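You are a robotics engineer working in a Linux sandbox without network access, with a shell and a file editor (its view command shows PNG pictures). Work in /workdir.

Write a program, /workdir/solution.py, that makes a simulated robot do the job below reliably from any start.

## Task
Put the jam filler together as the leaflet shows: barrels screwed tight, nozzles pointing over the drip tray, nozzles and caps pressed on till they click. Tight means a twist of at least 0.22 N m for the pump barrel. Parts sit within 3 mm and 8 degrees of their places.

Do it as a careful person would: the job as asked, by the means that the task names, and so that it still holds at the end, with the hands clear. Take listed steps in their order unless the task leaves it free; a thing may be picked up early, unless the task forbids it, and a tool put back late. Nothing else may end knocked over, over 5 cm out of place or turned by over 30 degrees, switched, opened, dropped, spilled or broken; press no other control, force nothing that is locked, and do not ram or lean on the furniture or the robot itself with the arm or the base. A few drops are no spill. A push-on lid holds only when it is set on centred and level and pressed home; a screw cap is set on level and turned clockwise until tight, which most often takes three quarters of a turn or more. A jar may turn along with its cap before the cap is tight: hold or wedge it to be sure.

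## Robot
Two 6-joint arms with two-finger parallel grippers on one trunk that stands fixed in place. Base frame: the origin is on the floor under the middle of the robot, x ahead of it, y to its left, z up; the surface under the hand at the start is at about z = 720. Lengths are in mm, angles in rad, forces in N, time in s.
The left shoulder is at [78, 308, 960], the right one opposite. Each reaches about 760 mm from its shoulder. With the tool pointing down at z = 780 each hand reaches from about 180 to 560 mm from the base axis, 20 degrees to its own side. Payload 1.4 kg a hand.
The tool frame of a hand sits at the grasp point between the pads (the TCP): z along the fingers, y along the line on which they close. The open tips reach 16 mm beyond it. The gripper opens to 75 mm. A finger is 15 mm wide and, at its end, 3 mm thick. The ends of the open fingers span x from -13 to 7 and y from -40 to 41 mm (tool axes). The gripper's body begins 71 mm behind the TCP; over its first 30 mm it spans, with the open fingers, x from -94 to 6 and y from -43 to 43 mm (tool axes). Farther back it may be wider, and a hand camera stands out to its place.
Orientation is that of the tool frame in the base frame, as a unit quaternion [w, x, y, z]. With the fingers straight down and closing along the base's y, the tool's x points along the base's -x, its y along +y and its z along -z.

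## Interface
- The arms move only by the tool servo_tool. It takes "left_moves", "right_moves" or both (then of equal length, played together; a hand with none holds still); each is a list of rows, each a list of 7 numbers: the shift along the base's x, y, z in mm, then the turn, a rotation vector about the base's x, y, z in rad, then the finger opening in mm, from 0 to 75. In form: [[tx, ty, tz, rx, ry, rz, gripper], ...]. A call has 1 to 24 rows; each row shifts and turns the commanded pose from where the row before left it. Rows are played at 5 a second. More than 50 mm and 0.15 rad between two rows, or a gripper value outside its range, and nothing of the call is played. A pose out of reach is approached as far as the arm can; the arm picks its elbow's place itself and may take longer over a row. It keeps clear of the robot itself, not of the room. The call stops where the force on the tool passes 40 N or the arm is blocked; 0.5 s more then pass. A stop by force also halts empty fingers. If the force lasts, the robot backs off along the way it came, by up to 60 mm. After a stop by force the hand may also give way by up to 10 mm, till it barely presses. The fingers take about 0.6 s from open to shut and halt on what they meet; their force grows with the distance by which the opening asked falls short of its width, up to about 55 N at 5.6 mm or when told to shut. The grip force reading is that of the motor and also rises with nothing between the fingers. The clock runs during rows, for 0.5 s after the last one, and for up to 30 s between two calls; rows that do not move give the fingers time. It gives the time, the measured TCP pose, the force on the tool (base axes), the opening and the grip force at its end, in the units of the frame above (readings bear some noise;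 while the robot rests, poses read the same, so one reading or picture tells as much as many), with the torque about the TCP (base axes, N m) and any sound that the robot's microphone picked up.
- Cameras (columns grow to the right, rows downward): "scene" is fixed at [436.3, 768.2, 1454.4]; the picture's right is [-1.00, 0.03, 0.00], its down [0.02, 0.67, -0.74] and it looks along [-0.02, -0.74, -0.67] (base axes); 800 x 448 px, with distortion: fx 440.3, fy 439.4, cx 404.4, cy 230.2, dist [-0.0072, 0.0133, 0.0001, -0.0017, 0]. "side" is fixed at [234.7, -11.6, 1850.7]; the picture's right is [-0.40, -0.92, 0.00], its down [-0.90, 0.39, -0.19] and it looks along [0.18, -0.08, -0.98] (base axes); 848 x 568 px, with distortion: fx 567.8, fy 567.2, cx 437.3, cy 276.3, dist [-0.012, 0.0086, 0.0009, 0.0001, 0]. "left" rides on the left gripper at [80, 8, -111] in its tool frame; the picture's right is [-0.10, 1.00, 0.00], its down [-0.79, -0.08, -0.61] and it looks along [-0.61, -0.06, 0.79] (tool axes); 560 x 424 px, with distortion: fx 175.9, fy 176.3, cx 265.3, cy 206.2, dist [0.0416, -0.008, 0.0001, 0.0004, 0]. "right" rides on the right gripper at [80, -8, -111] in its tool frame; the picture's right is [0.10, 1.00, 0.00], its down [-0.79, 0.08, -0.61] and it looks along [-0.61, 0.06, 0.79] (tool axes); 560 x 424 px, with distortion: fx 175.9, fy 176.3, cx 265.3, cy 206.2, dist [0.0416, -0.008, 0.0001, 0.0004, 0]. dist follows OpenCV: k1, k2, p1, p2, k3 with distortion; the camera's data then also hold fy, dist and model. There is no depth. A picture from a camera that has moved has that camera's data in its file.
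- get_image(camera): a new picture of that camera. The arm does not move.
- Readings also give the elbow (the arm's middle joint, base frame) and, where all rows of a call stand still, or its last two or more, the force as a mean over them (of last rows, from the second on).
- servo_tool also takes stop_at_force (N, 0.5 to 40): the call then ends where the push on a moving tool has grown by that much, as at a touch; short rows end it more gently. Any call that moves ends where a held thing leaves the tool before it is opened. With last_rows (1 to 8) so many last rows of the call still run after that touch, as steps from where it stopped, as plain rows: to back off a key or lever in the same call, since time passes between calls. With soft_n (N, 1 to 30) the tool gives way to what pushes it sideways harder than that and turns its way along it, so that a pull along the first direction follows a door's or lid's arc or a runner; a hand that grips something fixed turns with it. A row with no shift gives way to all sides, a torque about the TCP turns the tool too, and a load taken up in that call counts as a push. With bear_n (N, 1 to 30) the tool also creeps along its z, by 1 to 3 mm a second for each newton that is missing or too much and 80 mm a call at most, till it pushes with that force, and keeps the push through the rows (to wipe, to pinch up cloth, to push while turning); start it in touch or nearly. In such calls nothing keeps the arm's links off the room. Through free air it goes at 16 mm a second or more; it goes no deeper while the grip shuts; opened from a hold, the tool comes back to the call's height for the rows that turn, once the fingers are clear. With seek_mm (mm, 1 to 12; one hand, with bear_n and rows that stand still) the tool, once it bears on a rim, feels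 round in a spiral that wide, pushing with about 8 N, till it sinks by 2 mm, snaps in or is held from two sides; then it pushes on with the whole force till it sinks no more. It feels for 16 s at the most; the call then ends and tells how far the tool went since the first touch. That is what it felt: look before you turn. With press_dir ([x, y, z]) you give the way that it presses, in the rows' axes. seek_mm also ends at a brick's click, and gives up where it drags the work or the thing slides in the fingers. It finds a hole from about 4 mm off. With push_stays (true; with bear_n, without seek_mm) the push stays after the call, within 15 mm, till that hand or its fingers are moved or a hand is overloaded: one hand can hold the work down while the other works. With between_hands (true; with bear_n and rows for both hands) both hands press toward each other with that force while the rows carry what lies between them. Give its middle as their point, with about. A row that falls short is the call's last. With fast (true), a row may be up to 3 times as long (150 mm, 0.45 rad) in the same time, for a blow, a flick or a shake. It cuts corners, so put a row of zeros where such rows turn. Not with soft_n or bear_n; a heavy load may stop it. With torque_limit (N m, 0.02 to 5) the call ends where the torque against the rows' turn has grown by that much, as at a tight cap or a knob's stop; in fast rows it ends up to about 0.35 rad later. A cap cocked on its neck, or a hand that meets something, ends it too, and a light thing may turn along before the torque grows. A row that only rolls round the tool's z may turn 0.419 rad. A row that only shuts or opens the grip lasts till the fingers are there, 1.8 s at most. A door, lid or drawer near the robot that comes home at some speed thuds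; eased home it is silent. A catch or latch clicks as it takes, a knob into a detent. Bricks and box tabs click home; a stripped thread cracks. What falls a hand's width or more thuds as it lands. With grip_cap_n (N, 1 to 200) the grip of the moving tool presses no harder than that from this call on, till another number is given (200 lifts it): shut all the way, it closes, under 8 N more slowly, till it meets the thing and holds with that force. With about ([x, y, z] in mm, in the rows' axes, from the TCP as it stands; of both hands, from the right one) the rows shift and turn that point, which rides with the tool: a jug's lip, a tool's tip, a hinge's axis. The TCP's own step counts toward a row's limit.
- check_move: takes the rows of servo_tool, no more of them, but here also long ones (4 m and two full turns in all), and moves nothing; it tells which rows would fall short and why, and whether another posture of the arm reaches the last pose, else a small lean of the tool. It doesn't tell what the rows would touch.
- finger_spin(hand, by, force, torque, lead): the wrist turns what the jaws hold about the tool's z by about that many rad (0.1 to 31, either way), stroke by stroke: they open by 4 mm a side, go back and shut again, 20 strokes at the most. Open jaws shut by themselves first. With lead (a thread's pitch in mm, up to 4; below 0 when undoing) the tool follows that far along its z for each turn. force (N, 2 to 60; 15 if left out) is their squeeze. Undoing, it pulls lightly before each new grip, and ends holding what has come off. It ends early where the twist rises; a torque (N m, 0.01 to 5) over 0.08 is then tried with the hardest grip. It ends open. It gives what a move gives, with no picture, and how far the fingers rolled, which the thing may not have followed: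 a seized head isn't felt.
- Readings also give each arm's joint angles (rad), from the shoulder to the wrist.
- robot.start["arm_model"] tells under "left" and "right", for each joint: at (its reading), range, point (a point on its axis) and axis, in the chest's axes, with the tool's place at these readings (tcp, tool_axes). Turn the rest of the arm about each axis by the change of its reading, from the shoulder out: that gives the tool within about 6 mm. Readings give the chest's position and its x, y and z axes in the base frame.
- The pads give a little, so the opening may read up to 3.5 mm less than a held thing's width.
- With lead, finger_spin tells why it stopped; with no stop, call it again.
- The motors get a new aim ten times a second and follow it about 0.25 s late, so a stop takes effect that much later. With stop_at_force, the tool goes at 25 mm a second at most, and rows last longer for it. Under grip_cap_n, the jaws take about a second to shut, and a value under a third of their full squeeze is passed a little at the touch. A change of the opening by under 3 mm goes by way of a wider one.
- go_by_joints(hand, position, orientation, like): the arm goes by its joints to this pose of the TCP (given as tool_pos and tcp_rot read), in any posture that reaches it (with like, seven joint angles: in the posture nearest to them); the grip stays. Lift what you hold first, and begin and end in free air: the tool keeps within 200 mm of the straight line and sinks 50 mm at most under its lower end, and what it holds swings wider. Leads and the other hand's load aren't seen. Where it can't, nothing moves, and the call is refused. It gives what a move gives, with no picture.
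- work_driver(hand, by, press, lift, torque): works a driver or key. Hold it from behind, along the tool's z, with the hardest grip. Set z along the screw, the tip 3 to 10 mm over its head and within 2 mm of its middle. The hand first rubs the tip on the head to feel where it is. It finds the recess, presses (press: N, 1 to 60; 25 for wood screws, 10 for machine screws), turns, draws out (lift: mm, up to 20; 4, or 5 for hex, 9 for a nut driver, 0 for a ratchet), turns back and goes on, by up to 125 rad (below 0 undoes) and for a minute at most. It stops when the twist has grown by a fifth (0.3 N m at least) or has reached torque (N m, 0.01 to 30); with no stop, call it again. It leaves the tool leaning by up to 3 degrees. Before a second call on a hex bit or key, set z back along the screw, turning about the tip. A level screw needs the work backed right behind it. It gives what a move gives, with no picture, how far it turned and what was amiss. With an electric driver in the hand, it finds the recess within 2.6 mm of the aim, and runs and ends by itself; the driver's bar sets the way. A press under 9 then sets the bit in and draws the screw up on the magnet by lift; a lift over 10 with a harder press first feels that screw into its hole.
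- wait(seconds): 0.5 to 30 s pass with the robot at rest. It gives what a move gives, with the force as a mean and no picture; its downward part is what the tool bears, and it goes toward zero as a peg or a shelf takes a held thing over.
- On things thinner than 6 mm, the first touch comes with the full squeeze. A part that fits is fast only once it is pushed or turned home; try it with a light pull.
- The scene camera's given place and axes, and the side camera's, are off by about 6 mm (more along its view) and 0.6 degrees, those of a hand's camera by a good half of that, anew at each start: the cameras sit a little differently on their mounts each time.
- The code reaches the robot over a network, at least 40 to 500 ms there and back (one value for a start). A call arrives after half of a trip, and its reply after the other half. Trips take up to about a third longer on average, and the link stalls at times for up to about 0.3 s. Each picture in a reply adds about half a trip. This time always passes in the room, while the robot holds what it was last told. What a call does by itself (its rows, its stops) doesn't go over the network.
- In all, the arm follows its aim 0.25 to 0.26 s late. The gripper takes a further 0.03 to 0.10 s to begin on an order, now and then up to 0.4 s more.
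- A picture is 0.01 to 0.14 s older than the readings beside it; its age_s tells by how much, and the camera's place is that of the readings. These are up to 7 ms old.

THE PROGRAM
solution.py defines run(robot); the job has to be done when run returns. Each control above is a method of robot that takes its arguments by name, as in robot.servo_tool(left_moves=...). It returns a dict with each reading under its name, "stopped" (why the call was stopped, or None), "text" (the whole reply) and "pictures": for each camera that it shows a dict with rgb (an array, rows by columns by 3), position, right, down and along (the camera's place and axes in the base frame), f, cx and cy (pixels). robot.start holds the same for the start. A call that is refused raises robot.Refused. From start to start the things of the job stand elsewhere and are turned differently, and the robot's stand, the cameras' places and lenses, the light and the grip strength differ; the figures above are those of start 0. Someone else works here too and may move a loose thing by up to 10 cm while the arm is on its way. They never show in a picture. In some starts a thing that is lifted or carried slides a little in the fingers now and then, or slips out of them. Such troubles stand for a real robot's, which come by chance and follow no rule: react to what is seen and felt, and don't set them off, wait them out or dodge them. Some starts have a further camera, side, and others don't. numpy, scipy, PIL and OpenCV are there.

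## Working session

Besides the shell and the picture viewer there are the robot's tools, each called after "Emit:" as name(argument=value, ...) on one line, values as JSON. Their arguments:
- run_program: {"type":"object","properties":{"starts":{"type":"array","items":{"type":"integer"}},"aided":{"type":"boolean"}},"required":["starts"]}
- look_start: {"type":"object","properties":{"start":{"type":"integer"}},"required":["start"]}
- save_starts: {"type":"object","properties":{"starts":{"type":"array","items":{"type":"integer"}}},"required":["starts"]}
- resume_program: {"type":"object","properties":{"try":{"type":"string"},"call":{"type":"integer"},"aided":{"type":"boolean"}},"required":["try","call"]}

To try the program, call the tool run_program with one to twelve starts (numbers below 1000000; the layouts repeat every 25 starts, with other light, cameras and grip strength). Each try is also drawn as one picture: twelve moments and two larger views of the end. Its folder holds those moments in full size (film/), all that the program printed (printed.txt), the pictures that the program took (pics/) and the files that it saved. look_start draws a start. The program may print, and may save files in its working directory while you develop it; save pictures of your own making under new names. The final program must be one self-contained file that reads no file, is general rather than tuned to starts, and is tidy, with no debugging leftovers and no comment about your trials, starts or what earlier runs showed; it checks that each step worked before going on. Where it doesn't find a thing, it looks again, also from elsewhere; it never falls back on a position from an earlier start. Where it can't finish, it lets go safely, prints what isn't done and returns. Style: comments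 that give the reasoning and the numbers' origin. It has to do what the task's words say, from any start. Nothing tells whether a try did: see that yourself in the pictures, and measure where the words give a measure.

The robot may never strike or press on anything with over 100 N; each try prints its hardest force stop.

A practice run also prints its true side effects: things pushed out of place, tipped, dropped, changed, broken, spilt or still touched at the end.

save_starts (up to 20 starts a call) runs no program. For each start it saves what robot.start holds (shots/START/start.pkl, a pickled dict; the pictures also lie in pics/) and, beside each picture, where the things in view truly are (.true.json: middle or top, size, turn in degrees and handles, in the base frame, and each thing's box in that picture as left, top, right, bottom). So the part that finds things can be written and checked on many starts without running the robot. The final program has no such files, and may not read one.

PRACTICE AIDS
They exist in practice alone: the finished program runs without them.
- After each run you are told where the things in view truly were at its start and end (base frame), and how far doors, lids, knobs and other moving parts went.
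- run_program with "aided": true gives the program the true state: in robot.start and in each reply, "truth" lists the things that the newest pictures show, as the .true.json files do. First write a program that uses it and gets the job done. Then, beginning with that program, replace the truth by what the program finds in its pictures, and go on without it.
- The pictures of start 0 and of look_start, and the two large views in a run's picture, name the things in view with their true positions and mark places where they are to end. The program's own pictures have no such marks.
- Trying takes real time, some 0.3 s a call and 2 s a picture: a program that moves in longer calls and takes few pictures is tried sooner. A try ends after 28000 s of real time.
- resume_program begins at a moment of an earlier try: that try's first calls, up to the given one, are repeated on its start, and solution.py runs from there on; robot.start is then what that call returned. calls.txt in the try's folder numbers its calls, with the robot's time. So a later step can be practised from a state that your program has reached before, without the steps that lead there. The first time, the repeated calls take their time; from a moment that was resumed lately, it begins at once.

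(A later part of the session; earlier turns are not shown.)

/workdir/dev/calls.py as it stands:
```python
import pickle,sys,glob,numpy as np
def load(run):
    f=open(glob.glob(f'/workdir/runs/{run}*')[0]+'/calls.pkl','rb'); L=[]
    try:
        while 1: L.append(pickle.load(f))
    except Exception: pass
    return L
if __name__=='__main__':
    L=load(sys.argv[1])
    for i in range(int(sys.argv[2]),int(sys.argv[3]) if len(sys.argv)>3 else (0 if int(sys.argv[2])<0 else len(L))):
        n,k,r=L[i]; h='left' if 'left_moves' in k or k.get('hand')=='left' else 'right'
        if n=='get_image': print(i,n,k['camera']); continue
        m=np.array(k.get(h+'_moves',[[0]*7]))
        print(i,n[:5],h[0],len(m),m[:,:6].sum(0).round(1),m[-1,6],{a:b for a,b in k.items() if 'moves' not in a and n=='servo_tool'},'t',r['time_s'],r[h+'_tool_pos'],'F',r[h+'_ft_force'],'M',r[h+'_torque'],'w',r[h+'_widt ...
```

Emit:
run_program(starts=[2000,2001,2002,2003,2004,2005,2006,2007,2008,2009,2010,2011])

```text
start 2000: the program ran to its end; ended at 1238 s after 778 calls; force stops 0; side effects: none; picture: runs/035_start2000/film.png
truly, at the start (base frame, mm): drip tray middle [428.0, -446.0, 729.0], turned 161.0 degrees; pump valve middle [651.0, 127.0, 730.0], turned 143.0 degrees; seal ring middle [562.0, 221.0, 724.0], turned 20.0 degrees; piston middle [477.0, 92.0, 769.0], turned -19.0 degrees; pump valve middle [653.0, 61.0, 730.0], turned 76.0 degrees; seal ring middle [642.0, 222.0, 724.0], turned -45.0 degrees; piston middle [580.0, 140.0, 769.0], turned 22.0 degrees; push bar middle [349.0, -51.0, 732.0], turned -97.0 degrees; jam hopper middle [643.0, -284.0, 787.0], turned -77.0 degrees; follower plate middle [419.0, -278.0, 750.0], turned 171.0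 degrees; hopper lid middle [578.0, 357.0, 736.0], turned -137.0 degrees; pump barrel middle [674.0, -129.0, 755.0], turned -10.0 degrees; piston cap middle [410.0, 259.0, 731.0], turned -8.0 degrees; filling nozzle middle [531.0, -253.0, 747.0], turned -77.0 degrees; pump barrel middle [347.0, 246.0, 755.0], turned -29.0 degrees; piston cap middle [340.0, -274.0, 731.0], turned 107.0 degrees
truly, at the end (base frame, mm): drip tray middle [426.0, -51.0, 740.0], turned -89.0 degrees; pump valve middle [514.0, 11.0, 775.0], turned 121.0 degrees; seal ring middle [514.0, 11.0, 769.0], turned -10.0 degrees; piston middle [516.0, 10.0, 836.0], turned -19.0 degrees; seal ring middle [514.0, -109.0, 769.0], turned -83.0 degrees; piston middle [515.0, -110.0, 836.0], turned -1.0 degrees; push bar middle [516.0, -50.0, 874.0], turned -91.0 degrees; jam hopper middle [588.0, -50.0, 824.0], turned -55.0 degrees; follower plate middle [587.0, -52.0, 841.0], turned -168.0 degrees; hopper lid middle [587.0, -49.0, 891.0], turned 178.0 degrees; pump barrel middle [515.0, -110.0, 808.0], turned -10.0 degrees; piston cap middle [516.0, 10.0, 881.0], turned -30.0 degrees; filling nozzle middle [448.0, -72.0, 785.0], turned -90.0 degrees; pump barrel middle [515.0, 10.0, 808.0], turned -59.0 degrees; piston cap middle [515.0, -110.0, 881.0], turned 114.0 degrees; filling nozzle middle [448.0, -28.0, 784.0], turned -90.0 degrees
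valve: the hopper isn't where it was
valve: the valve doesn't sit in its place

start 2001: the program ran to its end; ended at 2942 s after 1363 calls; force stops 0; side effects: none; picture: runs/035_start2001/film.png
truly, at the start (base frame, mm): drip tray middle [369.0, -256.0, 729.0], turned -89.0 degrees; pump valve middle [589.0, 124.0, 730.0], turned 113.0 degrees; seal ring middle [600.0, 286.0, 724.0], turned 9.0 degrees; piston middle [529.0, 280.0, 769.0], turned -9.0 degrees; pump valve middle [338.0, 189.0, 730.0], turned 88.0 degrees; seal ring middle [463.0, 145.0, 724.0], turned 75.0 degrees; piston middle [669.0, 217.0, 769.0], turned -102.0 degrees; push bar middle [334.0, -38.0, 732.0], turned -83.0 degrees; jam hopper middle [650.0, -264.0, 787.0], turned -94.0 degrees; follower plate middle [455.0, -304.0, 750.0], turned -93.0 degrees; hopper lid middle [507.0, 412.0, 736.0], turned 106.0 degrees; pump barrel middle [440.0, 221.0, 755.0], turned -25.0 degrees; piston cap middle [534.0, 164.0, 731.0], turned 0.0 degrees; filling nozzle middle [552.0, -202.0, 747.0], turned -94.0 degrees; pump barrel middle [666.0, 122.0, 755.0], turned 154.0 degrees; piston cap middle [346.0, 103.0, 731.0], turned 73.0 degrees
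truly, at the end (base frame, mm): drip tray middle [427.0, -50.0, 740.0], turned -90.0 degrees; pump valve middle [514.0, -110.0, 775.0], turned 76.0 degrees; seal ring middle [515.0, 10.0, 769.0], turned -6.0 degrees; piston middle [516.0, 11.0, 836.0], turned -31.0 degrees; pump valve middle [514.0, 10.0, 775.0], turned 81.0 degrees; seal ring middle [516.0, -109.0, 769.0], turned 62.0 degrees; piston middle [515.0, -110.0, 836.0], turned -139.0 degrees; push bar middle [516.0, -50.0, 874.0], turned -91.0 degrees; jam hopper middle [706.0, -470.0, 766.0], turned 84.0 degrees; follower plate middle [455.0, -304.0, 750.0], turned -93.0 degrees; hopper lid middle [507.0, 412.0, 736.0], turned 106.0 degrees; pump barrel middle [515.0, 10.0, 808.0], turned -61.0 degrees; piston cap middle [516.0, 11.0, 881.0], turned -15.0 degrees; filling nozzle middle [449.0, -72.0, 784.0], turned -90.0 degrees; pump barrel middle [515.0, -110.0, 808.0], turned 120.0 degrees; piston cap middle [515.0, -110.0, 881.0], turned 95.0 degrees
tray: the tray doesn't go in
ring: the barrel isn't where it was
cap: the cap slipped out of the fingers
hopper: the hopper slipped out of the fingers
hopper: the hopper isn't to be seen
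hopper: the hopper isn't to be seen
hopper: the hopper isn't to be seen
hopper: the hopper isn't to be seen
hopper: the hopper isn't to be seen
hopper: the hopper isn't to be seen
hopper: the hopper isn't to be seen
Not done: hopper, follower, lid

start 2002: the program ran to its end; ended at 1336 s after 841 calls; force stops 0; side effects: none; picture: runs/035_start2002/film.png
truly, at the start (base frame, mm): drip tray middle [361.0, -215.0, 729.0], turned -90.0 degrees; pump valve middle [634.0, 246.0, 730.0], turned 67.0 degrees; seal ring middle [328.0, 100.0, 724.0], turned -172.0 degrees; piston middle [616.0, 294.0, 769.0], turned -93.0 degrees; pump valve middle [310.0, -8.0, 730.0], turned -178.0 degrees; seal ring middle [489.0, 323.0, 724.0], turned 113.0 degrees; piston middle [644.0, 148.0, 769.0], turned 90.0 degrees; push bar middle [351.0, -17.0, 732.0], turned -89.0 degrees; jam hopper middle [645.0, -249.0, 787.0], turned -101.0 degrees; follower plate middle [446.0, -203.0, 750.0], turned -95.0 degrees; hopper lid middle [353.0, 411.0, 736.0], turned -92.0 degrees; pump barrel middle [359.0, 230.0, 755.0], turned 88.0 degrees; piston cap middle [554.0, 191.0, 731.0], turned 10.0 degrees; filling nozzle middle [555.0, -175.0, 747.0], turned -101.0 degrees; pump barrel middle [447.0, 207.0, 755.0], turned -84.0 degrees; piston cap middle [296.0, -163.0, 731.0], turned -168.0 degrees
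truly, at the end (base frame, mm): drip tray middle [426.0, 0.0, 740.0], turned -90.0 degrees; pump valve middle [514.0, -60.0, 775.0], turned -16.0 degrees; seal ring middle [515.0, 61.0, 769.0], turned -165.0 degrees; piston middle [515.0, 60.0, 836.0], turned -108.0 degrees; pump valve middle [515.0, 61.0, 775.0], turned -162.0 degrees; seal ring middle [514.0, -60.0, 769.0], turned 75.0 degrees; piston middle [515.0, -60.0, 836.0], turned 66.0 degrees; push bar middle [516.0, -1.0, 874.0], turned -90.0 degrees; jam hopper middle [588.0, 0.0, 824.0], turned -77.0 degrees; follower plate middle [586.0, -1.0, 841.0], turned -90.0 degrees; hopper lid middle [587.0, 0.0, 891.0], turned -154.0 degrees; pump barrel middle [515.0, -60.0, 808.0], turned 51.0 degrees; piston cap middle [515.0, 60.0, 881.0], turned -5.0 degrees; filling nozzle middle [448.0, -22.0, 784.0], turned -90.0 degrees; pump barrel middle [515.0, 60.0, 808.0], turned -106.0 degrees; piston cap middle [515.0, -60.0, 881.0], turned 169.0 degrees
nozzle: the follower isn't where it was
piston: the piston slipped out of the fingers
bar: the bar slipped out of the fingers

start 2003: the program ran to its end; ended at 995 s after 742 calls; force stops 0; side effects: none; picture: runs/035_start2003/film.png
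truly, at the start (base frame, mm): drip tray middle [375.0, -329.0, 729.0], turned -62.0 degrees; pump valve middle [594.0, 147.0, 730.0], turned 5.0 degrees; seal ring middle [635.0, 290.0, 724.0], turned 45.0 degrees; piston middle [673.0, -19.0, 769.0], turned 138.0 degrees; pump valve middle [559.0, 318.0, 730.0], turned 148.0 degrees; seal ring middle [493.0, 163.0, 724.0], turned 92.0 degrees; piston middle [374.0, 313.0, 769.0], turned 150.0 degrees; push bar middle [345.0, 7.0, 732.0], turned -84.0 degrees; jam hopper middle [617.0, -246.0, 787.0], turned -99.0 degrees; follower plate middle [417.0, -201.0, 750.0], turned -5.0 degrees; hopper lid middle [489.0, 433.0, 736.0], turned -47.0 degrees; pump barrel middle [382.0, 213.0, 755.0], turned 78.0 degrees; piston cap middle [378.0, 136.0, 731.0], turned -41.0 degrees; filling nozzle middle [525.0, -176.0, 747.0], turned -99.0 degrees; pump barrel middle [499.0, 261.0, 755.0], turned -12.0 degrees; piston cap middle [338.0, -112.0, 731.0], turned 102.0 degrees
truly, at the end (base frame, mm): drip tray middle [427.0, -1.0, 740.0], turned -90.0 degrees; pump valve middle [515.0, -59.0, 775.0], turned -17.0 degrees; seal ring middle [514.0, -59.0, 769.0], turned 14.0 degrees; piston middle [515.0, -60.0, 836.0], turned 123.0 degrees; pump valve middle [516.0, 60.0, 775.0], turned 123.0 degrees; seal ring middle [515.0, 60.0, 769.0], turned 77.0 degrees; piston middle [515.0, 61.0, 836.0], turned 128.0 degrees; push bar middle [515.0, 1.0, 874.0], turned -90.0 degrees; jam hopper middle [588.0, 0.0, 824.0], turned -81.0 degrees; follower plate middle [585.0, -1.0, 841.0], turned 9.0 degrees; hopper lid middle [587.0, 0.0, 891.0], turned -91.0 degrees; pump barrel middle [515.0, -60.0, 808.0], turned 41.0 degrees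; piston cap middle [515.0, 61.0, 881.0], turned -25.0 degrees; filling nozzle middle [448.0, -22.0, 784.0], turned -89.0 degrees; pump barrel middle [515.0, 60.0, 808.0], turned -42.0 degrees; piston cap middle [515.0, -60.0, 881.0], turned 79.0 degrees

start 2004: the program ran to its end; ended at 1261 s after 772 calls; force stops 0; side effects: none; picture: runs/035_start2004/film.png
truly, at the start (base frame, mm): drip tray middle [346.0, -260.0, 729.0], turned -91.0 degrees; pump valve middle [317.0, 147.0, 730.0], turned -71.0 degrees; seal ring middle [404.0, 121.0, 724.0], turned 152.0 degrees; piston middle [672.0, 149.0, 769.0], turned 165.0 degrees; pump valve middle [587.0, 248.0, 730.0], turned 21.0 degrees; seal ring middle [583.0, 318.0, 724.0], turned -19.0 degrees; piston middle [672.0, 76.0, 769.0], turned -95.0 degrees; push bar middle [351.0, -44.0, 732.0], turned -84.0 degrees; jam hopper middle [650.0, -279.0, 787.0], turned -95.0 degrees; follower plate middle [451.0, -226.0, 750.0], turned -79.0 degrees; hopper lid middle [439.0, 315.0, 736.0], turned -88.0 degrees; pump barrel middle [566.0, 170.0, 755.0], turned -34.0 degrees; piston cap middle [312.0, 92.0, 731.0], turned 158.0 degrees; filling nozzle middle [553.0, -215.0, 747.0], turned -95.0 degrees; pump barrel middle [486.0, 203.0, 755.0], turned -160.0 degrees; piston cap middle [450.0, -318.0, 731.0], turned -110.0 degrees
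truly, at the end (base frame, mm): drip tray middle [427.0, -49.0, 740.0], turned -90.0 degrees; seal ring middle [514.0, 10.0, 769.0], turned 137.0 degrees; piston middle [515.0, 10.0, 836.0], turned 158.0 degrees; pump valve middle [514.0, -110.0, 775.0], turned -18.0 degrees; seal ring middle [514.0, -109.0, 769.0], turned -57.0 degrees; piston middle [515.0, -110.0, 836.0], turned -117.0 degrees; push bar middle [515.0, -50.0, 874.0], turned -91.0 degrees; jam hopper middle [588.0, -50.0, 824.0], turned -78.0 degrees; follower plate middle [586.0, -50.0, 841.0], turned -64.0 degrees; hopper lid middle [587.0, -49.0, 891.0], turned -125.0 degrees; pump barrel middle [515.0, 10.0, 808.0], turned -65.0 degrees; piston cap middle [515.0, 10.0, 881.0], turned 166.0 degrees; filling nozzle middle [448.0, -72.0, 784.0], turned -90.0 degrees; pump barrel middle [515.0, -110.0, 808.0], turned 148.0 degrees; piston cap middle [515.0, -110.0, 881.0], turned -88.0 degrees; filling nozzle middle [448.0, -28.0, 784.0], turned -89.0 degrees

start 2005: the program ran to its end; ended at 1039 s after 764 calls; force stops 0; side effects: none; picture: runs/035_start2005/film.png
truly, at the start (base frame, mm): drip tray middle [309.0, -275.0, 729.0], turned -79.0 degrees; pump valve middle [311.0, -163.0, 730.0], turned -72.0 degrees; seal ring middle [404.0, 243.0, 724.0], turned -91.0 degrees; piston middle [492.0, 274.0, 769.0], turned -87.0 degrees; pump valve middle [365.0, 192.0, 730.0], turned 5.0 degrees; seal ring middle [306.0, 226.0, 724.0], turned -159.0 degrees; piston middle [544.0, 217.0, 769.0], turned 48.0 degrees; push bar middle [304.0, -52.0, 732.0], turned -88.0 degrees; jam hopper middle [580.0, -270.0, 787.0], turned -90.0 degrees; follower plate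 middle [407.0, -270.0, 750.0], turned -90.0 degrees; hopper lid middle [377.0, 369.0, 736.0], turned 81.0 degrees; pump barrel middle [680.0, 242.0, 755.0], turned 180.0 degrees; piston cap middle [429.0, 148.0, 731.0], turned -133.0 degrees; filling nozzle middle [478.0, -215.0, 747.0], turned -90.0 degrees; pump barrel middle [530.0, 128.0, 755.0], turned -8.0 degrees; piston cap middle [377.0, 122.0, 731.0], turned 131.0 degrees
truly, at the end (base frame, mm): drip tray middle [376.0, -50.0, 740.0], turned -90.0 degrees; pump valve middle [464.0, 10.0, 775.0], turned -64.0 degrees; seal ring middle [464.0, -110.0, 769.0], turned -128.0 degrees; piston middle [465.0, -111.0, 836.0], turned -132.0 degrees; pump valve middle [465.0, -111.0, 775.0], turned -25.0 degrees; seal ring middle [465.0, 10.0, 769.0], turned -158.0 degrees; piston middle [465.0, 11.0, 836.0], turned 11.0 degrees; push bar middle [465.0, -50.0, 874.0], turned -90.0 degrees; jam hopper middle [538.0, -49.0, 824.0], turned -67.0 degrees; follower plate middle [541.0, -50.0, 841.0], turned -67.0 degrees; hopper lid middle [537.0, -49.0, 891.0], turned 29.0 degrees; pump barrel middle [465.0, -110.0, 808.0], turned 121.0 degrees; piston cap middle [465.0, -111.0, 881.0], turned -164.0 degrees; filling nozzle middle [398.0, -72.0, 784.0], turned -90.0 degrees; pump barrel middle [465.0, 10.0, 808.0], turned -48.0 degrees; piston cap middle [465.0, 11.0, 881.0], turned 131.0 degrees
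tray: the tray isn't where it was

start 2006: the program ran to its end; ended at 1196 s after 781 calls; force stops 0; side effects: none; picture: runs/035_start2006/film.png
truly, at the start (base frame, mm): drip tray middle [404.0, -215.0, 729.0], turned 4.0 degrees; pump valve middle [404.0, 459.0, 730.0], turned -161.0 degrees; seal ring middle [572.0, 298.0, 724.0], turned -75.0 degrees; piston middle [497.0, 334.0, 769.0], turned 11.0 degrees; pump valve middle [260.0, 90.0, 730.0], turned -163.0 degrees; seal ring middle [332.0, 468.0, 724.0], turned 28.0 degrees; piston middle [617.0, 150.0, 769.0], turned -156.0 degrees; push bar middle [302.0, 150.0, 732.0], turned -90.0 degrees; jam hopper middle [580.0, -70.0, 787.0], turned -90.0 degrees; follower plate middle [362.0, -63.0, 750.0], turned -95.0 degrees; hopper lid middle [513.0, 439.0, 736.0], turned -144.0 degrees; pump barrel middle [398.0, 308.0, 755.0], turned -76.0 degrees; piston cap middle [303.0, 31.0, 731.0], turned 60.0 degrees; filling nozzle middle [478.0, -15.0, 747.0], turned -90.0 degrees; pump barrel middle [286.0, 272.0, 755.0], turned -97.0 degrees; piston cap middle [377.0, -144.0, 731.0], turned -74.0 degrees
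truly, at the end (base frame, mm): drip tray middle [373.0, 152.0, 740.0], turned 88.0 degrees; pump valve middle [464.0, 212.0, 775.0], turned 168.0 degrees; seal ring middle [460.0, 91.0, 769.0], turned -136.0 degrees; piston middle [464.0, 211.0, 836.0], turned 10.0 degrees; pump valve middle [461.0, 92.0, 775.0], turned -127.0 degrees; seal ring middle [464.0, 211.0, 769.0], turned -49.0 degrees; piston middle [460.0, 91.0, 836.0], turned -173.0 degrees; push bar middle [463.0, 151.0, 874.0], turned -92.0 degrees; jam hopper middle [534.0, 149.0, 824.0], turned -72.0 degrees; follower plate middle [532.0, 151.0, 841.0], turned -67.0 degrees; hopper lid middle [535.0, 150.0, 891.0], turned 178.0 degrees; pump barrel middle [463.0, 211.0, 808.0], turned -99.0 degrees; piston cap middle [464.0, 211.0, 881.0], turned 104.0 degrees; filling nozzle middle [395.0, 175.0, 784.0], turned -91.0 degrees; pump barrel middle [460.0, 91.0, 808.0], turned 151.0 degrees; piston cap middle [460.0, 91.0, 881.0], turned -30.0 degrees
valve: the valve isn't where it was
barrel: the barrel slipped out of the fingers

start 2007: the program ran to its end; ended at 1499 s after 907 calls; force stops 0; side effects: none; picture: runs/035_start2007/film.png
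truly, at the start (base frame, mm): drip tray middle [295.0, -252.0, 729.0], turned 106.0 degrees; pump valve middle [310.0, 252.0, 730.0], turned -169.0 degrees; seal ring middle [378.0, 135.0, 724.0], turned -101.0 degrees; piston middle [360.0, 227.0, 769.0], turned 178.0 degrees; pump valve middle [304.0, 173.0, 730.0], turned -95.0 degrees; seal ring middle [284.0, 79.0, 724.0], turned -152.0 degrees; piston middle [608.0, 310.0, 769.0], turned 174.0 degrees; push bar middle [305.0, -94.0, 732.0], turned -87.0 degrees; jam hopper middle [598.0, -257.0, 787.0], turned -91.0 degrees; follower plate middle [398.0, -223.0, 750.0], turned -91.0 degrees; hopper lid middle [505.0, 429.0, 736.0], turned 5.0 degrees; pump barrel middle [634.0, 87.0, 755.0], turned 151.0 degrees; piston cap middle [496.0, 246.0, 731.0], turned -74.0 degrees; filling nozzle middle [497.0, -200.0, 747.0], turned -91.0 degrees; pump barrel middle [557.0, 153.0, 755.0], turned 82.0 degrees; piston cap middle [377.0, -362.0, 731.0], turned -15.0 degrees
truly, at the end (base frame, mm): drip tray middle [376.0, -49.0, 740.0], turned 90.0 degrees; pump valve middle [464.0, -110.0, 775.0], turned 161.0 degrees; seal ring middle [464.0, 10.0, 769.0], turned -115.0 degrees; piston middle [466.0, 10.0, 836.0], turned 164.0 degrees; pump valve middle [464.0, 10.0, 775.0], turned -95.0 degrees; seal ring middle [464.0, -111.0, 769.0], turned 178.0 degrees; piston middle [465.0, -110.0, 836.0], turned 128.0 degrees; push bar middle [466.0, -51.0, 874.0], turned -90.0 degrees; jam hopper middle [538.0, -51.0, 824.0], turned -62.0 degrees; follower plate middle [536.0, -52.0, 841.0], turned -77.0 degrees; hopper lid middle [537.0, -50.0, 891.0], turned -48.0 degrees; pump barrel middle [465.0, -110.0, 808.0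], turned 114.0 degrees; piston cap middle [466.0, 10.0, 881.0], turned -104.0 degrees; filling nozzle middle [398.0, -72.0, 784.0], turned -89.0 degrees; pump barrel middle [465.0, 10.0, 808.0], turned 39.0 degrees; piston cap middle [465.0, -110.0, 881.0], turned 15.0 degrees
valve: the valve doesn't sit in its place
barrel: the barrel slipped out of the fingers
lid: the lid isn't where it was

start 2008: the program ran to its end; ended at 1228 s after 788 calls; force stops 0; side effects: none; picture: runs/035_start2008/film.png
truly, at the start (base frame, mm): drip tray middle [396.0, -177.0, 729.0], turned -163.0 degrees; pump valve middle [390.0, 270.0, 730.0], turned 71.0 degrees; seal ring middle [370.0, 362.0, 724.0], turned 170.0 degrees; piston middle [560.0, 511.0, 769.0], turned -84.0 degrees; pump valve middle [343.0, 236.0, 730.0], turned -95.0 degrees; seal ring middle [498.0, 292.0, 724.0], turned -103.0 degrees; piston middle [740.0, 322.0, 769.0], turned 51.0 degrees; push bar middle [347.0, -13.0, 732.0], turned -77.0 degrees; jam hopper middle [630.0, -170.0, 787.0], turned -90.0 degrees; follower plate middle [418.0, -312.0, 750.0], turned 39.0 degrees; hopper lid middle [468.0, 392.0, 736.0], turned -101.0 degrees; pump barrel middle [496.0, 216.0, 755.0], turned -102.0 degrees; piston cap middle [607.0, 354.0, 731.0], turned 14.0 degrees; filling nozzle middle [528.0, -115.0, 747.0], turned -90.0 degrees; pump barrel middle [609.0, 284.0, 755.0], turned -2.0 degrees; piston cap middle [412.0, -90.0, 731.0], turned 143.0 degrees
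truly, at the end (base frame, mm): drip tray middle [425.0, 51.0, 740.0], turned -90.0 degrees; pump valve middle [515.0, -9.0, 775.0], turned 42.0 degrees; seal ring middle [514.0, 110.0, 769.0], turned 148.0 degrees; piston middle [515.0, 110.0, 836.0], turned -113.0 degrees; pump valve middle [514.0, 110.0, 775.0], turned -143.0 degrees; seal ring middle [514.0, -10.0, 769.0], turned 166.0 degrees; piston middle [515.0, -10.0, 836.0], turned 29.0 degrees; push bar middle [515.0, 51.0, 874.0], turned -90.0 degrees; jam hopper middle [588.0, 50.0, 824.0], turned -74.0 degrees; follower plate middle [587.0, 48.0, 841.0], turned 84.0 degrees; hopper lid middle [587.0, 49.0, 891.0], turned -138.0 degrees; pump barrel middle [515.0, 110.0, 808.0], turned -132.0 degrees; piston cap middle [515.0, -10.0, 881.0], turned -31.0 degrees; filling nozzle middle [448.0, 28.0, 784.0], turned -90.0 degrees; pump barrel middle [515.0, -10.0, 808.0], turned -48.0 degrees; piston cap middle [515.0, 110.0, 881.0], turned -180.0 degrees

start 2009: the program ran to its end; ended at 1448 s after 843 calls; force stops 0; side effects: none; picture: runs/035_start2009/film.png
truly, at the start (base frame, mm): drip tray middle [380.0, -310.0, 729.0], turned -30.0 degrees; pump valve middle [293.0, 374.0, 730.0], turned -30.0 degrees; seal ring middle [369.0, 374.0, 724.0], turned -29.0 degrees; piston middle [642.0, 126.0, 769.0], turned -123.0 degrees; pump valve middle [258.0, -12.0, 730.0], turned 130.0 degrees; seal ring middle [425.0, 244.0, 724.0], turned 46.0 degrees; piston middle [283.0, 439.0, 769.0], turned -37.0 degrees; push bar middle [305.0, 13.0, 732.0], turned -88.0 degrees; jam hopper middle [604.0, -178.0, 787.0], turned -87.0 degrees; follower plate middle [386.0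, -127.0, 750.0], turned -105.0 degrees; hopper lid middle [501.0, 480.0, 736.0], turned -77.0 degrees; pump barrel middle [331.0, 240.0, 755.0], turned 2.0 degrees; piston cap middle [287.0, 147.0, 731.0], turned 22.0 degrees; filling nozzle middle [500.0, -127.0, 747.0], turned -87.0 degrees; pump barrel middle [522.0, 332.0, 755.0], turned -131.0 degrees; piston cap middle [296.0, -172.0, 731.0], turned -135.0 degrees
truly, at the end (base frame, mm): drip tray middle [376.0, 49.0, 740.0], turned 90.0 degrees; pump valve middle [464.0, -11.0, 775.0], turned -23.0 degrees; seal ring middle [465.0, -10.0, 769.0], turned -83.0 degrees; piston middle [465.0, 109.0, 836.0], turned -123.0 degrees; pump valve middle [465.0, 111.0, 775.0], turned 168.0 degrees; seal ring middle [464.0, 110.0, 769.0], turned 31.0 degrees; piston middle [464.0, -10.0, 836.0], turned 131.0 degrees; push bar middle [466.0, 51.0, 874.0], turned -90.0 degrees; jam hopper middle [538.0, 50.0, 824.0], turned -69.0 degrees; follower plate middle [536.0, 50.0, 841.0], turned -83.0 degrees; hopper lid middle [537.0, 50.0, 891.0], turned -121.0 degrees; pump barrel middle [465.0, -10.0, 808.0], turned -60.0 degrees; piston cap middle [465.0, 109.0, 881.0], turned 45.0 degrees; filling nozzle middle [398.0, 28.0, 784.0], turned -90.0 degrees; pump barrel middle [465.0, 110.0, 808.0], turned 179.0 degrees; piston cap middle [464.0, -10.0, 881.0], turned -143.0 degrees
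barrel: the barrel slipped out of the fingers
barrel: the barrel slipped out of the fingers
piston: the piston slipped out of the fingers

start 2010: the program ran to its end; ended at 1227 s after 740 calls; force stops 0; side effects: none; picture: runs/035_start2010/film.png
truly, at the start (base frame, mm): drip tray middle [347.0, -225.0, 729.0], turned -88.0 degrees; pump valve middle [534.0, 138.0, 730.0], turned -62.0 degrees; seal ring middle [613.0, 157.0, 724.0], turned 52.0 degrees; piston middle [672.0, 64.0, 769.0], turned -94.0 degrees; pump valve middle [553.0, 333.0, 730.0], turned 32.0 degrees; seal ring middle [679.0, 301.0, 724.0], turned 98.0 degrees; piston middle [415.0, 286.0, 769.0], turned -176.0 degrees; push bar middle [342.0, 79.0, 732.0], turned 86.0 degrees; jam hopper middle [652.0, -225.0, 787.0], turned -85.0 degrees; follower plate middle [449.0, -206.0, 750.0], turned -88.0 degrees; hopper lid middle [554.0, 459.0, 736.0], turned 65.0 degrees; pump barrel middle [515.0, 210.0, 755.0], turned 68.0 degrees; piston cap middle [414.0, 214.0, 731.0], turned -114.0 degrees; filling nozzle middle [546.0, -178.0, 747.0], turned -85.0 degrees; pump barrel middle [610.0, 232.0, 755.0], turned 168.0 degrees; piston cap middle [374.0, -336.0, 731.0], turned -46.0 degrees
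truly, at the end (base frame, mm): drip tray middle [428.0, -1.0, 740.0], turned -90.0 degrees; pump valve middle [514.0, -60.0, 775.0], turned -100.0 degrees; seal ring middle [514.0, -60.0, 769.0], turned -8.0 degrees; piston middle [514.0, -60.0, 836.0], turned -117.0 degrees; pump valve middle [514.0, 60.0, 775.0], turned 2.0 degrees; seal ring middle [515.0, 59.0, 769.0], turned 60.0 degrees; piston middle [515.0, 61.0, 836.0], turned 169.0 degrees; push bar middle [515.0, 0.0, 874.0], turned 90.0 degrees; jam hopper middle [588.0, 0.0, 824.0], turned -67.0 degrees; follower plate middle [586.0, -1.0, 841.0], turned -67.0 degrees; hopper lid middle [587.0, 2.0, 891.0], turned 20.0 degrees; pump barrel middle [515.0, 60.0, 808.0], turned 38.0 degrees; piston cap middle [515.0, 61.0, 881.0], turned -138.0 degrees; filling nozzle middle [448.0, -22.0, 784.0], turned -90.0 degrees; pump barrel middle [515.0, -60.0, 808.0], turned 132.0 degrees; piston cap middle [514.0, -60.0, 881.0], turned -31.0 degrees

start 2011: the program ran to its end; ended at 1518 s after 866 calls; force stops 0; side effects: none; picture: runs/035_start2011/film.png
truly, at the start (base frame, mm): drip tray middle [307.0, -239.0, 729.0], turned -70.0 degrees; pump valve middle [260.0, 28.0, 730.0], turned 13.0 degrees; seal ring middle [544.0, 326.0, 724.0], turned -7.0 degrees; piston middle [640.0, -31.0, 769.0], turned -137.0 degrees; pump valve middle [299.0, 355.0, 730.0], turned 164.0 degrees; seal ring middle [446.0, 153.0, 724.0], turned -167.0 degrees; piston middle [465.0, 260.0, 769.0], turned -155.0 degrees; push bar middle [302.0, 0.0, 732.0], turned -90.0 degrees; jam hopper middle [597.0, -248.0, 787.0], turned -98.0 degrees; follower plate middle [407.0, -220.0, 750.0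], turned -90.0 degrees; hopper lid middle [457.0, 439.0, 736.0], turned -155.0 degrees; pump barrel middle [598.0, 209.0, 755.0], turned -33.0 degrees; piston cap middle [309.0, 193.0, 731.0], turned 175.0 degrees; filling nozzle middle [504.0, -180.0, 747.0], turned -98.0 degrees; pump barrel middle [397.0, 251.0, 755.0], turned 77.0 degrees; piston cap middle [344.0, -362.0, 731.0], turned 131.0 degrees
truly, at the end (base frame, mm): drip tray middle [376.0, 0.0, 740.0], turned -90.0 degrees; pump valve middle [466.0, -60.0, 775.0], turned -40.0 degrees; seal ring middle [465.0, 61.0, 769.0], turned -37.0 degrees; piston middle [466.0, -59.0, 836.0], turned -138.0 degrees; pump valve middle [465.0, 61.0, 775.0], turned 78.0 degrees; seal ring middle [464.0, -59.0, 769.0], turned 170.0 degrees; piston middle [466.0, 60.0, 836.0], turned 152.0 degrees; push bar middle [467.0, 0.0, 874.0], turned 90.0 degrees; jam hopper middle [539.0, 0.0, 824.0], turned -70.0 degrees; follower plate middle [537.0, -1.0, 841.0], turned -69.0 degrees; hopper lid middle [537.0, 1.0, 891.0], turned 160.0 degrees; pump barrel middle [465.0, -60.0, 808.0], turned -88.0 degrees; piston cap middle [466.0, 60.0, 881.0], turned -170.0 degrees; filling nozzle middle [398.0, -22.0, 784.0], turned -89.0 degrees; pump barrel middle [465.0, 60.0, 808.0], turned -5.0 degrees; piston cap middle [466.0, -59.0, 881.0], turned 154.0 degrees
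valve: the left hand met something
bar: the bar slipped out of the fingers
```

```bash
cd /workdir; ls runs/035_start2005 runs/035_start2005/film; ls runs/035_start2005/pics | wc -l; ls runs/035_start2005/pics | tail -40 | grep png | tr '\n' ' '; tail -60 runs/035_start2005/calls.txt | cut -c1-200; du -sh runs; df -h /workdir | tail -1; cat dev/sheet.py
```

```text
runs/035_start2005:
calls.txt
film
film.png
pics
printed.txt
solution.py

runs/035_start2005/film:
00_0s.png
01_43s.png
02_97s.png
03_148s.png
04_222s.png
05_313s.png
06_411s.png
07_522s.png
08_645s.png
09_764s.png
10_878s.png
11_1039s.png
402
733_right.png 737_right.png 740_right.png 744_right.png 746_right.png 753_right.png 758_right.png 761_right.png 764_right.png 768_right.png 771_left.png 772_scene.png 775_left.png 780_left.png 782_left.png 786_left.png 788_left.png 797_left.png 803_left.png 807_left.png 705 968.5 s servo_tool
706 968.6 s get_image
707 970.1 s servo_tool
708 971.7 s servo_tool
709 973.1 s servo_tool
710 974.5 s servo_tool
711 974.6 s get_image
712 976.2 s servo_tool
713 977.6 s servo_tool
714 977.7 s get_image
715 979.3 s servo_tool
716 980.7 s servo_tool
717 980.8 s get_image
718 981.9 s servo_tool
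719 982.9 s servo_tool
720 983.7 s go_by_joints
721 983.8 s get_image
722 988.4 s servo_tool
723 991.8 s servo_tool
724 991.8 s get_image
725 992.0 s get_image
726 993.2 s servo_tool
727 994.6 s servo_tool
728 994.7 s get_image
729 996.2 s servo_tool
730 997.2 s servo_tool
731 998.4 s servo_tool
732 999.1 s go_by_joints
733 999.2 s get_image
734 1004.4 s servo_tool
735 1004.5 s get_image
736 1005.4 s servo_tool
737 1006.8 s servo_tool
738 1008.1 s servo_tool
739 1008.2 s get_image
740 1009.7 s servo_tool
741 1009.8 s get_image
742 1011.4 s servo_tool
743 1012.8 s servo_tool
744 1014.1 s servo_tool
745 1015.5 s servo_tool
746 1016.9 s servo_tool
747 1018.5 s servo_tool
748 1019.7 s servo_tool
749 1020.5 s servo_tool
750 1020.6 s get_image
751 1022.1 s servo_tool
752 1023.5 s servo_tool
753 1024.9 s servo_tool
754 1026.3 s servo_tool
755 1027.7 s servo_tool
756 1027.8 s get_image
757 1028.9 s servo_tool
758 1029.9 s servo_tool
759 1030.7 s go_by_joints
760 1030.7 s get_image
761 1031.7 s servo_tool
762 1032.9 s servo_tool
763 1038.3 s servo_tool
764 1039.3 s servo_tool
8.6G	runs
/dev/vda        252G   11G   71G  14% /
import sys,cv2,numpy as np,glob
d,a,b=sys.argv[1],int(sys.argv[2]),int(sys.argv[3]); cols=int(sys.argv[4]) if len(sys.argv)>4 else 4
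fs=sorted([f for f in glob.glob(f'/workdir/runs/{d}/pics/*.png') if a<=int(f.split('/')[-1].split('_')[0])<=b and 'scene' not in f],key=lambda f:int(f.split('/')[-1].split('_')[0]))
ims=[]
for f in fs:
    im=cv2.imread(f); im=np.clip(im*(110/im.mean()),0,255).astype(np.uint8); w=1400//cols; im=cv2.resize(im,(w,w*424//560),interpolation=cv2.INTER_AREA); cv2.putText(im,f.split('/')[-1],(3,14),0,.5,(0,255,255),1); ims.append(im)
while len(ims)%cols: ims.append(ims[0]*0)
cv2.imwrite('/tmp/a.png',np.vstack([np.hstack(ims[i:i+cols]) for i in range(0,len(ims),cols)]))
```

View /workdir/runs/035_start2001/film.png

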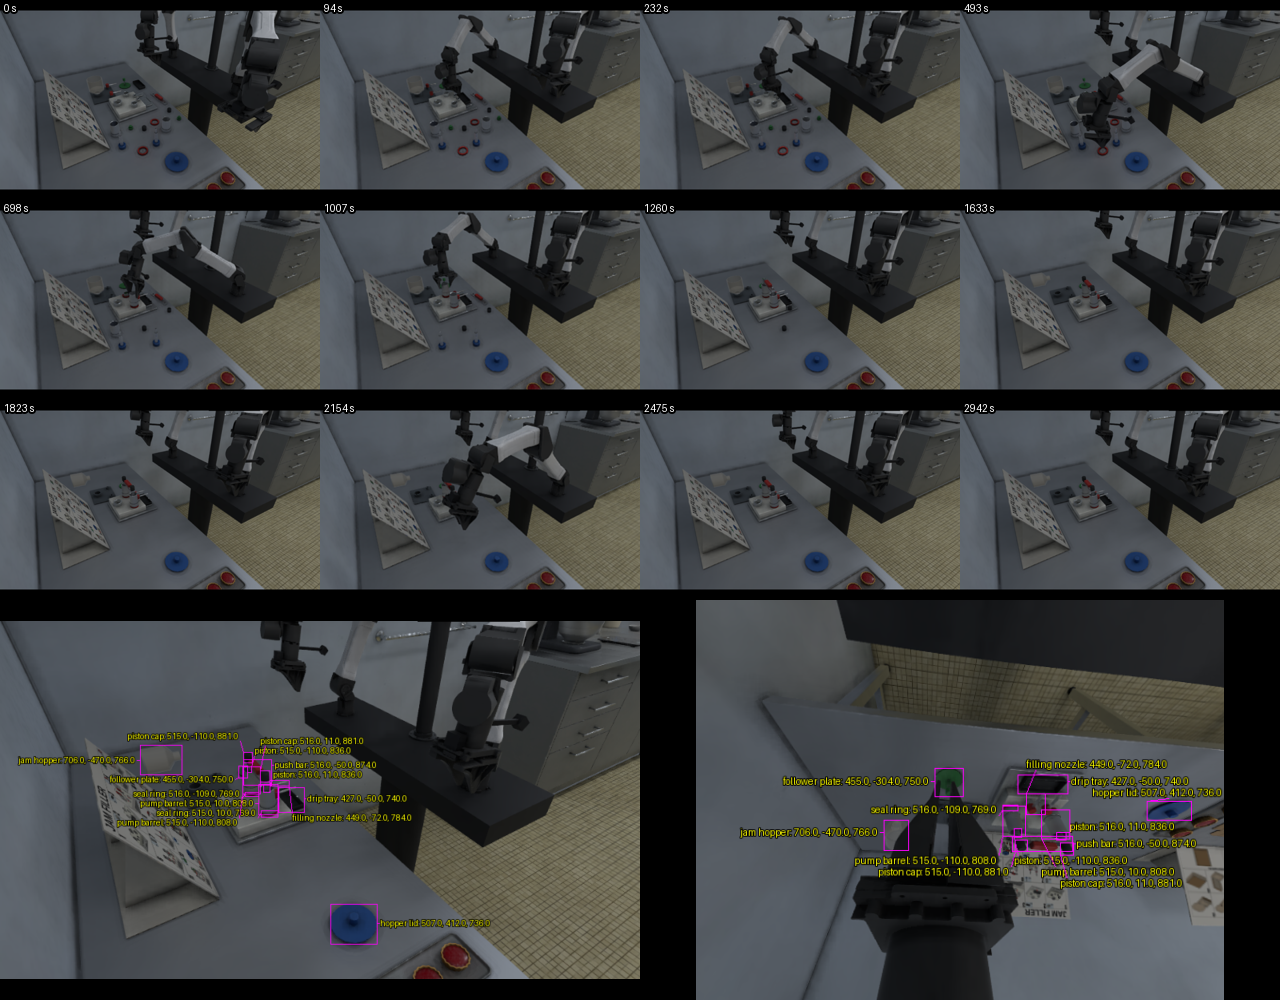

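```bash
cd /workdir/dev; python sheet.py 035_start2005 733 768 4; cat t62.py; grep -h "centred\|left [0-9]" ../runs/034_*/log.txt | grep -v "^$" | cut -c1-200 | head -70
```

```text
"""end positions of hopper, follower and lid, relative to the barrels"""
import calls,sys,glob,numpy as np
np.set_printoptions(precision=1,suppress=True,linewidth=170)
A=[]
for d in sorted(sum((glob.glob(f'/workdir/runs/{r}_*') for r in sys.argv[1:]),[])):
    L=calls.load(d.split('/')[-1]); last={}
    for n,k,r in L:
        T=r.get('truth') or []
        for name in set(t['name'] for t in T):
            C=[t for t in T if t['name']==name]
            if len(C)>=len(last.get(name,[])): last[name]=C
    if last['hopper lid'][0]['centre'][2]<880: continue
    b=np.array([t['centre'][:2] for t in last['pump barrel']],float); b=b[np.argsort(b[:,1])]; u=b[1]-b[0]; u/=np.linalg.norm(u); ex=np.array([u[1],-u[0]])
    row=[]
    for nm in ('jam hopper','follower plate','hopper lid'):
        c=np.array(last[nm][0]['centre'][:2])-b.mean(0); row+=[c@ex-72,c@u,last[nm][0]['tilt']]
    c=np.array(last['drip tray'][0]['centre'][:2])-b.mean(0); row+=[c@ex+89,c@u]
    c=np.array(last['push bar'][0]['centre'][:2])-b.mean(0); row+=[c@ex,c@u]
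    print(d[-12:],np.array(row),[t['yaw'] for t in last['filling nozzle']],round(np.degrees(np.arctan2(ex[1],ex[0])))); A.append(row)
print(np.mean(A,0))
87   centred t149 off[ 0.7 -0.1] z48.7 lean[-0.4  0.1] part 86/0.70 filler 0.80/62 L0 F[0.9, 0.0, -0.2] w4.7  | d[-3.3  3.5] z49 tilt1
91   left 99/0.55 t152 off[ 0.8 -0.5] z44.0 lean[0.3 0.4] part 99/0.61 filler 0.68/148 L0   | d[-3.2  3.7] z45 tilt0
125   centred t194 off[-0.7  0.2] z101.0 lean[0.  0.2] part 5/0.95 filler 0.76/154 L0 F[-0.6, -0.7, 0.9] w16.5  | d[-5.2  3.6] z101 tilt0
129   left 16/0.73 t197 off[-0.4 -0. ] z91.1 lean[-0.4 -0.1] part 15/0.97 filler 0.67/162 L0   | d[-3.3  3.8] z91 tilt0
164   centred t243 off[-0.6  1.6] z155.5 lean[ 0.1 -0.1] part 45/0.97 filler 0.74/116 L0 F[2.8, -0.6, -0.3] w18.6  | d[-5.3  4.5] z156 tilt1
166   centred t245 off[-0.1  0.8] z157.6 lean[-0.1  0.1] part 49/0.85 filler 0.79/122 L0 F[2.6, -0.2, -0.1] w18.6  | d[-5.7  5.3] z158 tilt1
170   left 58/0.83 t248 off[ 0.6 -0.8] z153.9 lean[ 1.  -0.4] part 58/0.97 filler 0.90/123 L0   | d[-4.9  4.3] z155 tilt0
57   centred t99 off[-0.1  0.3] z48.6 lean[ 0.5 -0. ] part 82/0.72 filler 0.91/69 L0 F[0.1, 0.3, 1.8] w5.2  | d[0.9 3.3] z49 tilt1
61   left 99/0.59 t102 off[ 0.6 -0.3] z44.7 lean[ 0.2 -0.1] part 99/0.66 filler 0.74/131 L0   | d[1.6 2.7] z45 tilt0
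92   centred t142 off[-0.3  0.1] z100.1 lean[ 0.6 -0.3] part 25/0.92 filler 0.77/170 L0 F[0.4, 0.3, 0.2] w16.5  | d[-0.1  2.5] z101 tilt0
96   left 33/0.61 t145 off[-0.7  0.7] z88.8 lean[ 0.7 -0.2] part 33/0.75 filler 0.73/195 L0   | d[-0.2  2.7] z91 tilt0
127   centred t183 off[-0.4 -0.2] z159.2 lean[-0.3  0. ] part 53/0.94 filler 0.74/136 L0 F[1.4, -1.0, 1.2] w18.5  | d[-0.   2.4] z159 tilt1
131   left 63/0.80 t187 off[-0.7 -0.1] z154.1 lean[ 1.3 -0.2] part 63/0.90 filler 0.80/173 L0   | d[-0.1  2.3] z155 tilt0
62   centred t103 off[ 0.5 -0.4] z49.1 lean[-0.1 -0.1] part 86/0.84 filler 0.77/60 L0 F[2.0, 1.2, 0.8] w5.6  | d[2.2 3.1] z49 tilt0
66   left 75/0.55 t106 off[ 0.5 -0.4] z44.2 lean[0.6 0.1] part 75/0.74 filler 0.75/99 L0   | d[1.6 3.8] z45 tilt0
102   centred t161 off[-0.5  0.2] z102.1 lean[ 0.2 -0.1] part 15/0.82 filler 0.66/157 L0 F[1.0, -0.5, 1.4] w16.7  | d[-0.8  5. ] z103 tilt0
106   left 27/0.63 t165 off[-0.7  0.4] z90.1 lean[ 0.  -0.1] part 27/0.75 filler 0.64/185 L0   | d[1.3 3.6] z91 tilt0
136   centred t207 off[-1.1 -1.3] z159.7 lean[0.1 0. ] part 58/0.72 filler 0.63/127 L0 F[0.4, 0.1, 0.7] w18.4  | d[-0.7  4.1] z160 tilt1
139   centred t211 off[-0.9 -1.2] z157.1 lean[ 0.3 -0.1] part 51/0.86 filler 0.69/124 L0 F[0.0, 0.3, 0.7] w18.4  | d[-1.  4.] z157 tilt1
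143   centred t216 off[-0.2 -0.7] z159.7 lean[-0.1 -0.1] part 58/0.85 filler 0.67/127 L0 F[1.2, -0.9, 1.0] w18.4  | d[-0.5  3.5] z160 tilt1
147   left 64/0.76 t219 off[-0.2 -0.7] z153.9 lean[ 1.  -0.2] part 64/0.81 filler 0.76/140 L0   | d[-0.1  3.6] z155 tilt0
89   centred t183 off[1.1 0.1] z46.2 lean[ 0.3 -0.2] part 86/0.69 filler 0.70/59 L0 F[-0.7, -1.0, 0.5] w5.8  | d[-1.5 -0.1] z47 tilt0
93   centred t188 off[1.3 0. ] z47.1 lean[-0.5 -0.4] part 87/0.73 filler 0.76/61 L0 F[0.0, 0.0, -0.5] w5.8  | d[-1.8  0.2] z47 tilt1
96   centred t192 off[ 1.2 -0. ] z47.5 lean[ 0. -0.] part 88/0.63 filler 0.73/62 L0 F[2.2, -0.8, 1.0] w5.8  | d[-1.3 -0.1] z48 tilt0
100   left 73/0.69 t196 off[ 0.8 -0.2] z44.0 lean[0.4 0. ] part 73/0.82 filler 0.84/84 L0   | d[-1.4  0.4] z45 tilt0
155   centred t286 off[0.  1.6] z99.4 lean[-0.  -0.3] part 5/1.00 filler 0.59/146 L0 F[0.0, -0.6, 1.0] w16.6  | d[-3.7  2.5] z100 tilt1
158   centred t290 off[-0.5  1.2] z100.5 lean[-0.4 -0.2] part 5/1.00 filler 0.56/145 L0 F[0.4, 0.3, 1.3] w16.6  | d[-4.   1.9] z101 tilt1
161   centred t294 off[ 0.  -0.2] z99.4 lean[ 0.  -0.1] part 5/1.00 filler 0.67/145 L0 F[-0.3, 0.8, 0.1] w16.6  | d[-3.7  2.2] z100 tilt1
165   left 8/0.74 t298 off[-0.2  0.1] z89.4 lean[-0.1  0.2] part 8/0.87 filler 0.67/123 L0   | d[-3.2  1.3] z91 tilt0
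167   left 24/0.67 t299 off[-0.8  0.3] z89.7 lean[-1.   0.3] part 23/0.78 filler 0.68/106 L0   | d[-2.  1.] z91 tilt0
204   centred t352 off[0.7 0.6] z155.7 lean[-0.1 -0. ] part 51/0.94 filler 0.75/117 L0 F[2.6, -1.6, 0.8] w18.4  | d[-2.7  1. ] z155 tilt1
209   centred t359 off[0.1 0.8] z157.3 lean[ 0.  -0.2] part 58/0.85 filler 0.76/122 L0 F[2.4, -0.5, -0.1] w18.4  | d[-2.   0.9] z157 tilt1
214   centred t366 off[-0.9  0. ] z155.2 lean[ 0.1 -0.1] part 51/0.95 filler 0.74/115 L0 F[2.6, -1.2, -0.1] w18.4  | d[-2.1  1.7] z155 tilt1
218   left 64/0.78 t369 off[-1.1  0.1] z154.7 lean[ 0.9 -0.1] part 64/0.89 filler 0.84/145 L0   | d[-2.3  0.7] z155 tilt0
81   centred t136 off[0.3 0. ] z48.9 lean[-0.2  0.3] part 82/0.67 filler 0.80/58 L0 F[3.8, 2.2, -0.3] w4.2  | d[ 4.6 -8.9] z49 tilt1
86   left 99/0.58 t142 off[1.  0.8] z44.0 lean[0.1 0.1] part 99/0.53 filler 0.62/149 L0   | d[ 5.1 -8.8] z45 tilt0
121   centred t193 off[ 0.3 -0. ] z100.7 lean[-0.  -0.1] part 5/0.82 filler 0.57/146 L0 F[0.3, 0.5, 0.9] w16.7  | d[ 2.4 -9.1] z102 tilt0
125   left 14/0.69 t197 off[-0.2 -0.2] z90.3 lean[-0.3 -0.2] part 14/1.00 filler 0.72/145 L0   | d[ 4.1 -7.8] z91 tilt0
158   centred t246 off[-1.1 -0.3] z156.5 lean[ 0.3 -0.1] part 47/0.93 filler 0.77/112 L0 F[1.7, -1.4, 0.4] w18.6  | d[ 2.6 -6.8] z157 tilt1
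162   left 60/0.78 t250 off[-0.  -0.4] z154.0 lean[ 0.9 -0.2] part 60/0.90 filler 0.92/132 L0   | d[ 3.4 -6.2] z155 tilt0
60   centred t92 off[1.8 1.1] z48.4 lean[-1.  -0.8] part 78/0.61 filler 0.85/61 L0 F[1.8, 1.7, 0.9] w5.8  | d[ 1.7 -3.8] z49 tilt1
67   centred t100 off[3.  1.3] z44.2 lean[-1.2 -0.7] part 74/0.58 filler 0.87/53 L0 F[2.2, 1.7, 3.8] w5.4  | d[ 1.8 -4.1] z44 tilt1
74   centred t108 off[1.7 0.7] z48.4 lean[-0.5 -0.4] part 77/0.62 filler 0.86/63 L0 F[3.1, 1.9, -0.1] w5.4  | d[ 1.4 -3.8] z49 tilt1
78   left 76/0.50 t112 off[0.9 0.4] z43.7 lean[0.5 0.1] part 76/0.52 filler 0.59/89 L0   | d[ 1.7 -3.5] z45 tilt0
120   centred t163 off[-0.5 -1. ] z99.1 lean[0.1 0. ] part 0/0.00 filler 0.58/141 L0 F[0.3, 0.0, 0.9] w16.8  | d[-1.4 -5.4] z100 tilt0
124   left 8/0.65 t166 off[ 0.1 -0.4] z90.2 lean[ 0.1 -0.4] part 8/1.00 filler 0.83/98 L0   | d[ 1.5 -3.7] z91 tilt0
166   centred t220 off[ 0.7 -0.3] z160.9 lean[-0.9  0.5] part 62/0.58 filler 0.81/113 L0 F[0.5, -0.6, 0.5] w18.7  | d[-0.3 -1.9] z161 tilt1
170   centred t225 off[-0.4  0. ] z154.6 lean[ 0.5 -0.2] part 46/0.90 filler 0.81/106 L0 F[3.6, -0.9, 0.1] w18.7  | d[-0.6 -2.1] z155 tilt0
174   left 57/0.81 t228 off[-0.2  0.2] z154.5 lean[ 1.  -0.5] part 57/0.90 filler 0.93/117 L0   | d[ 0.1 -2. ] z155 tilt0
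```

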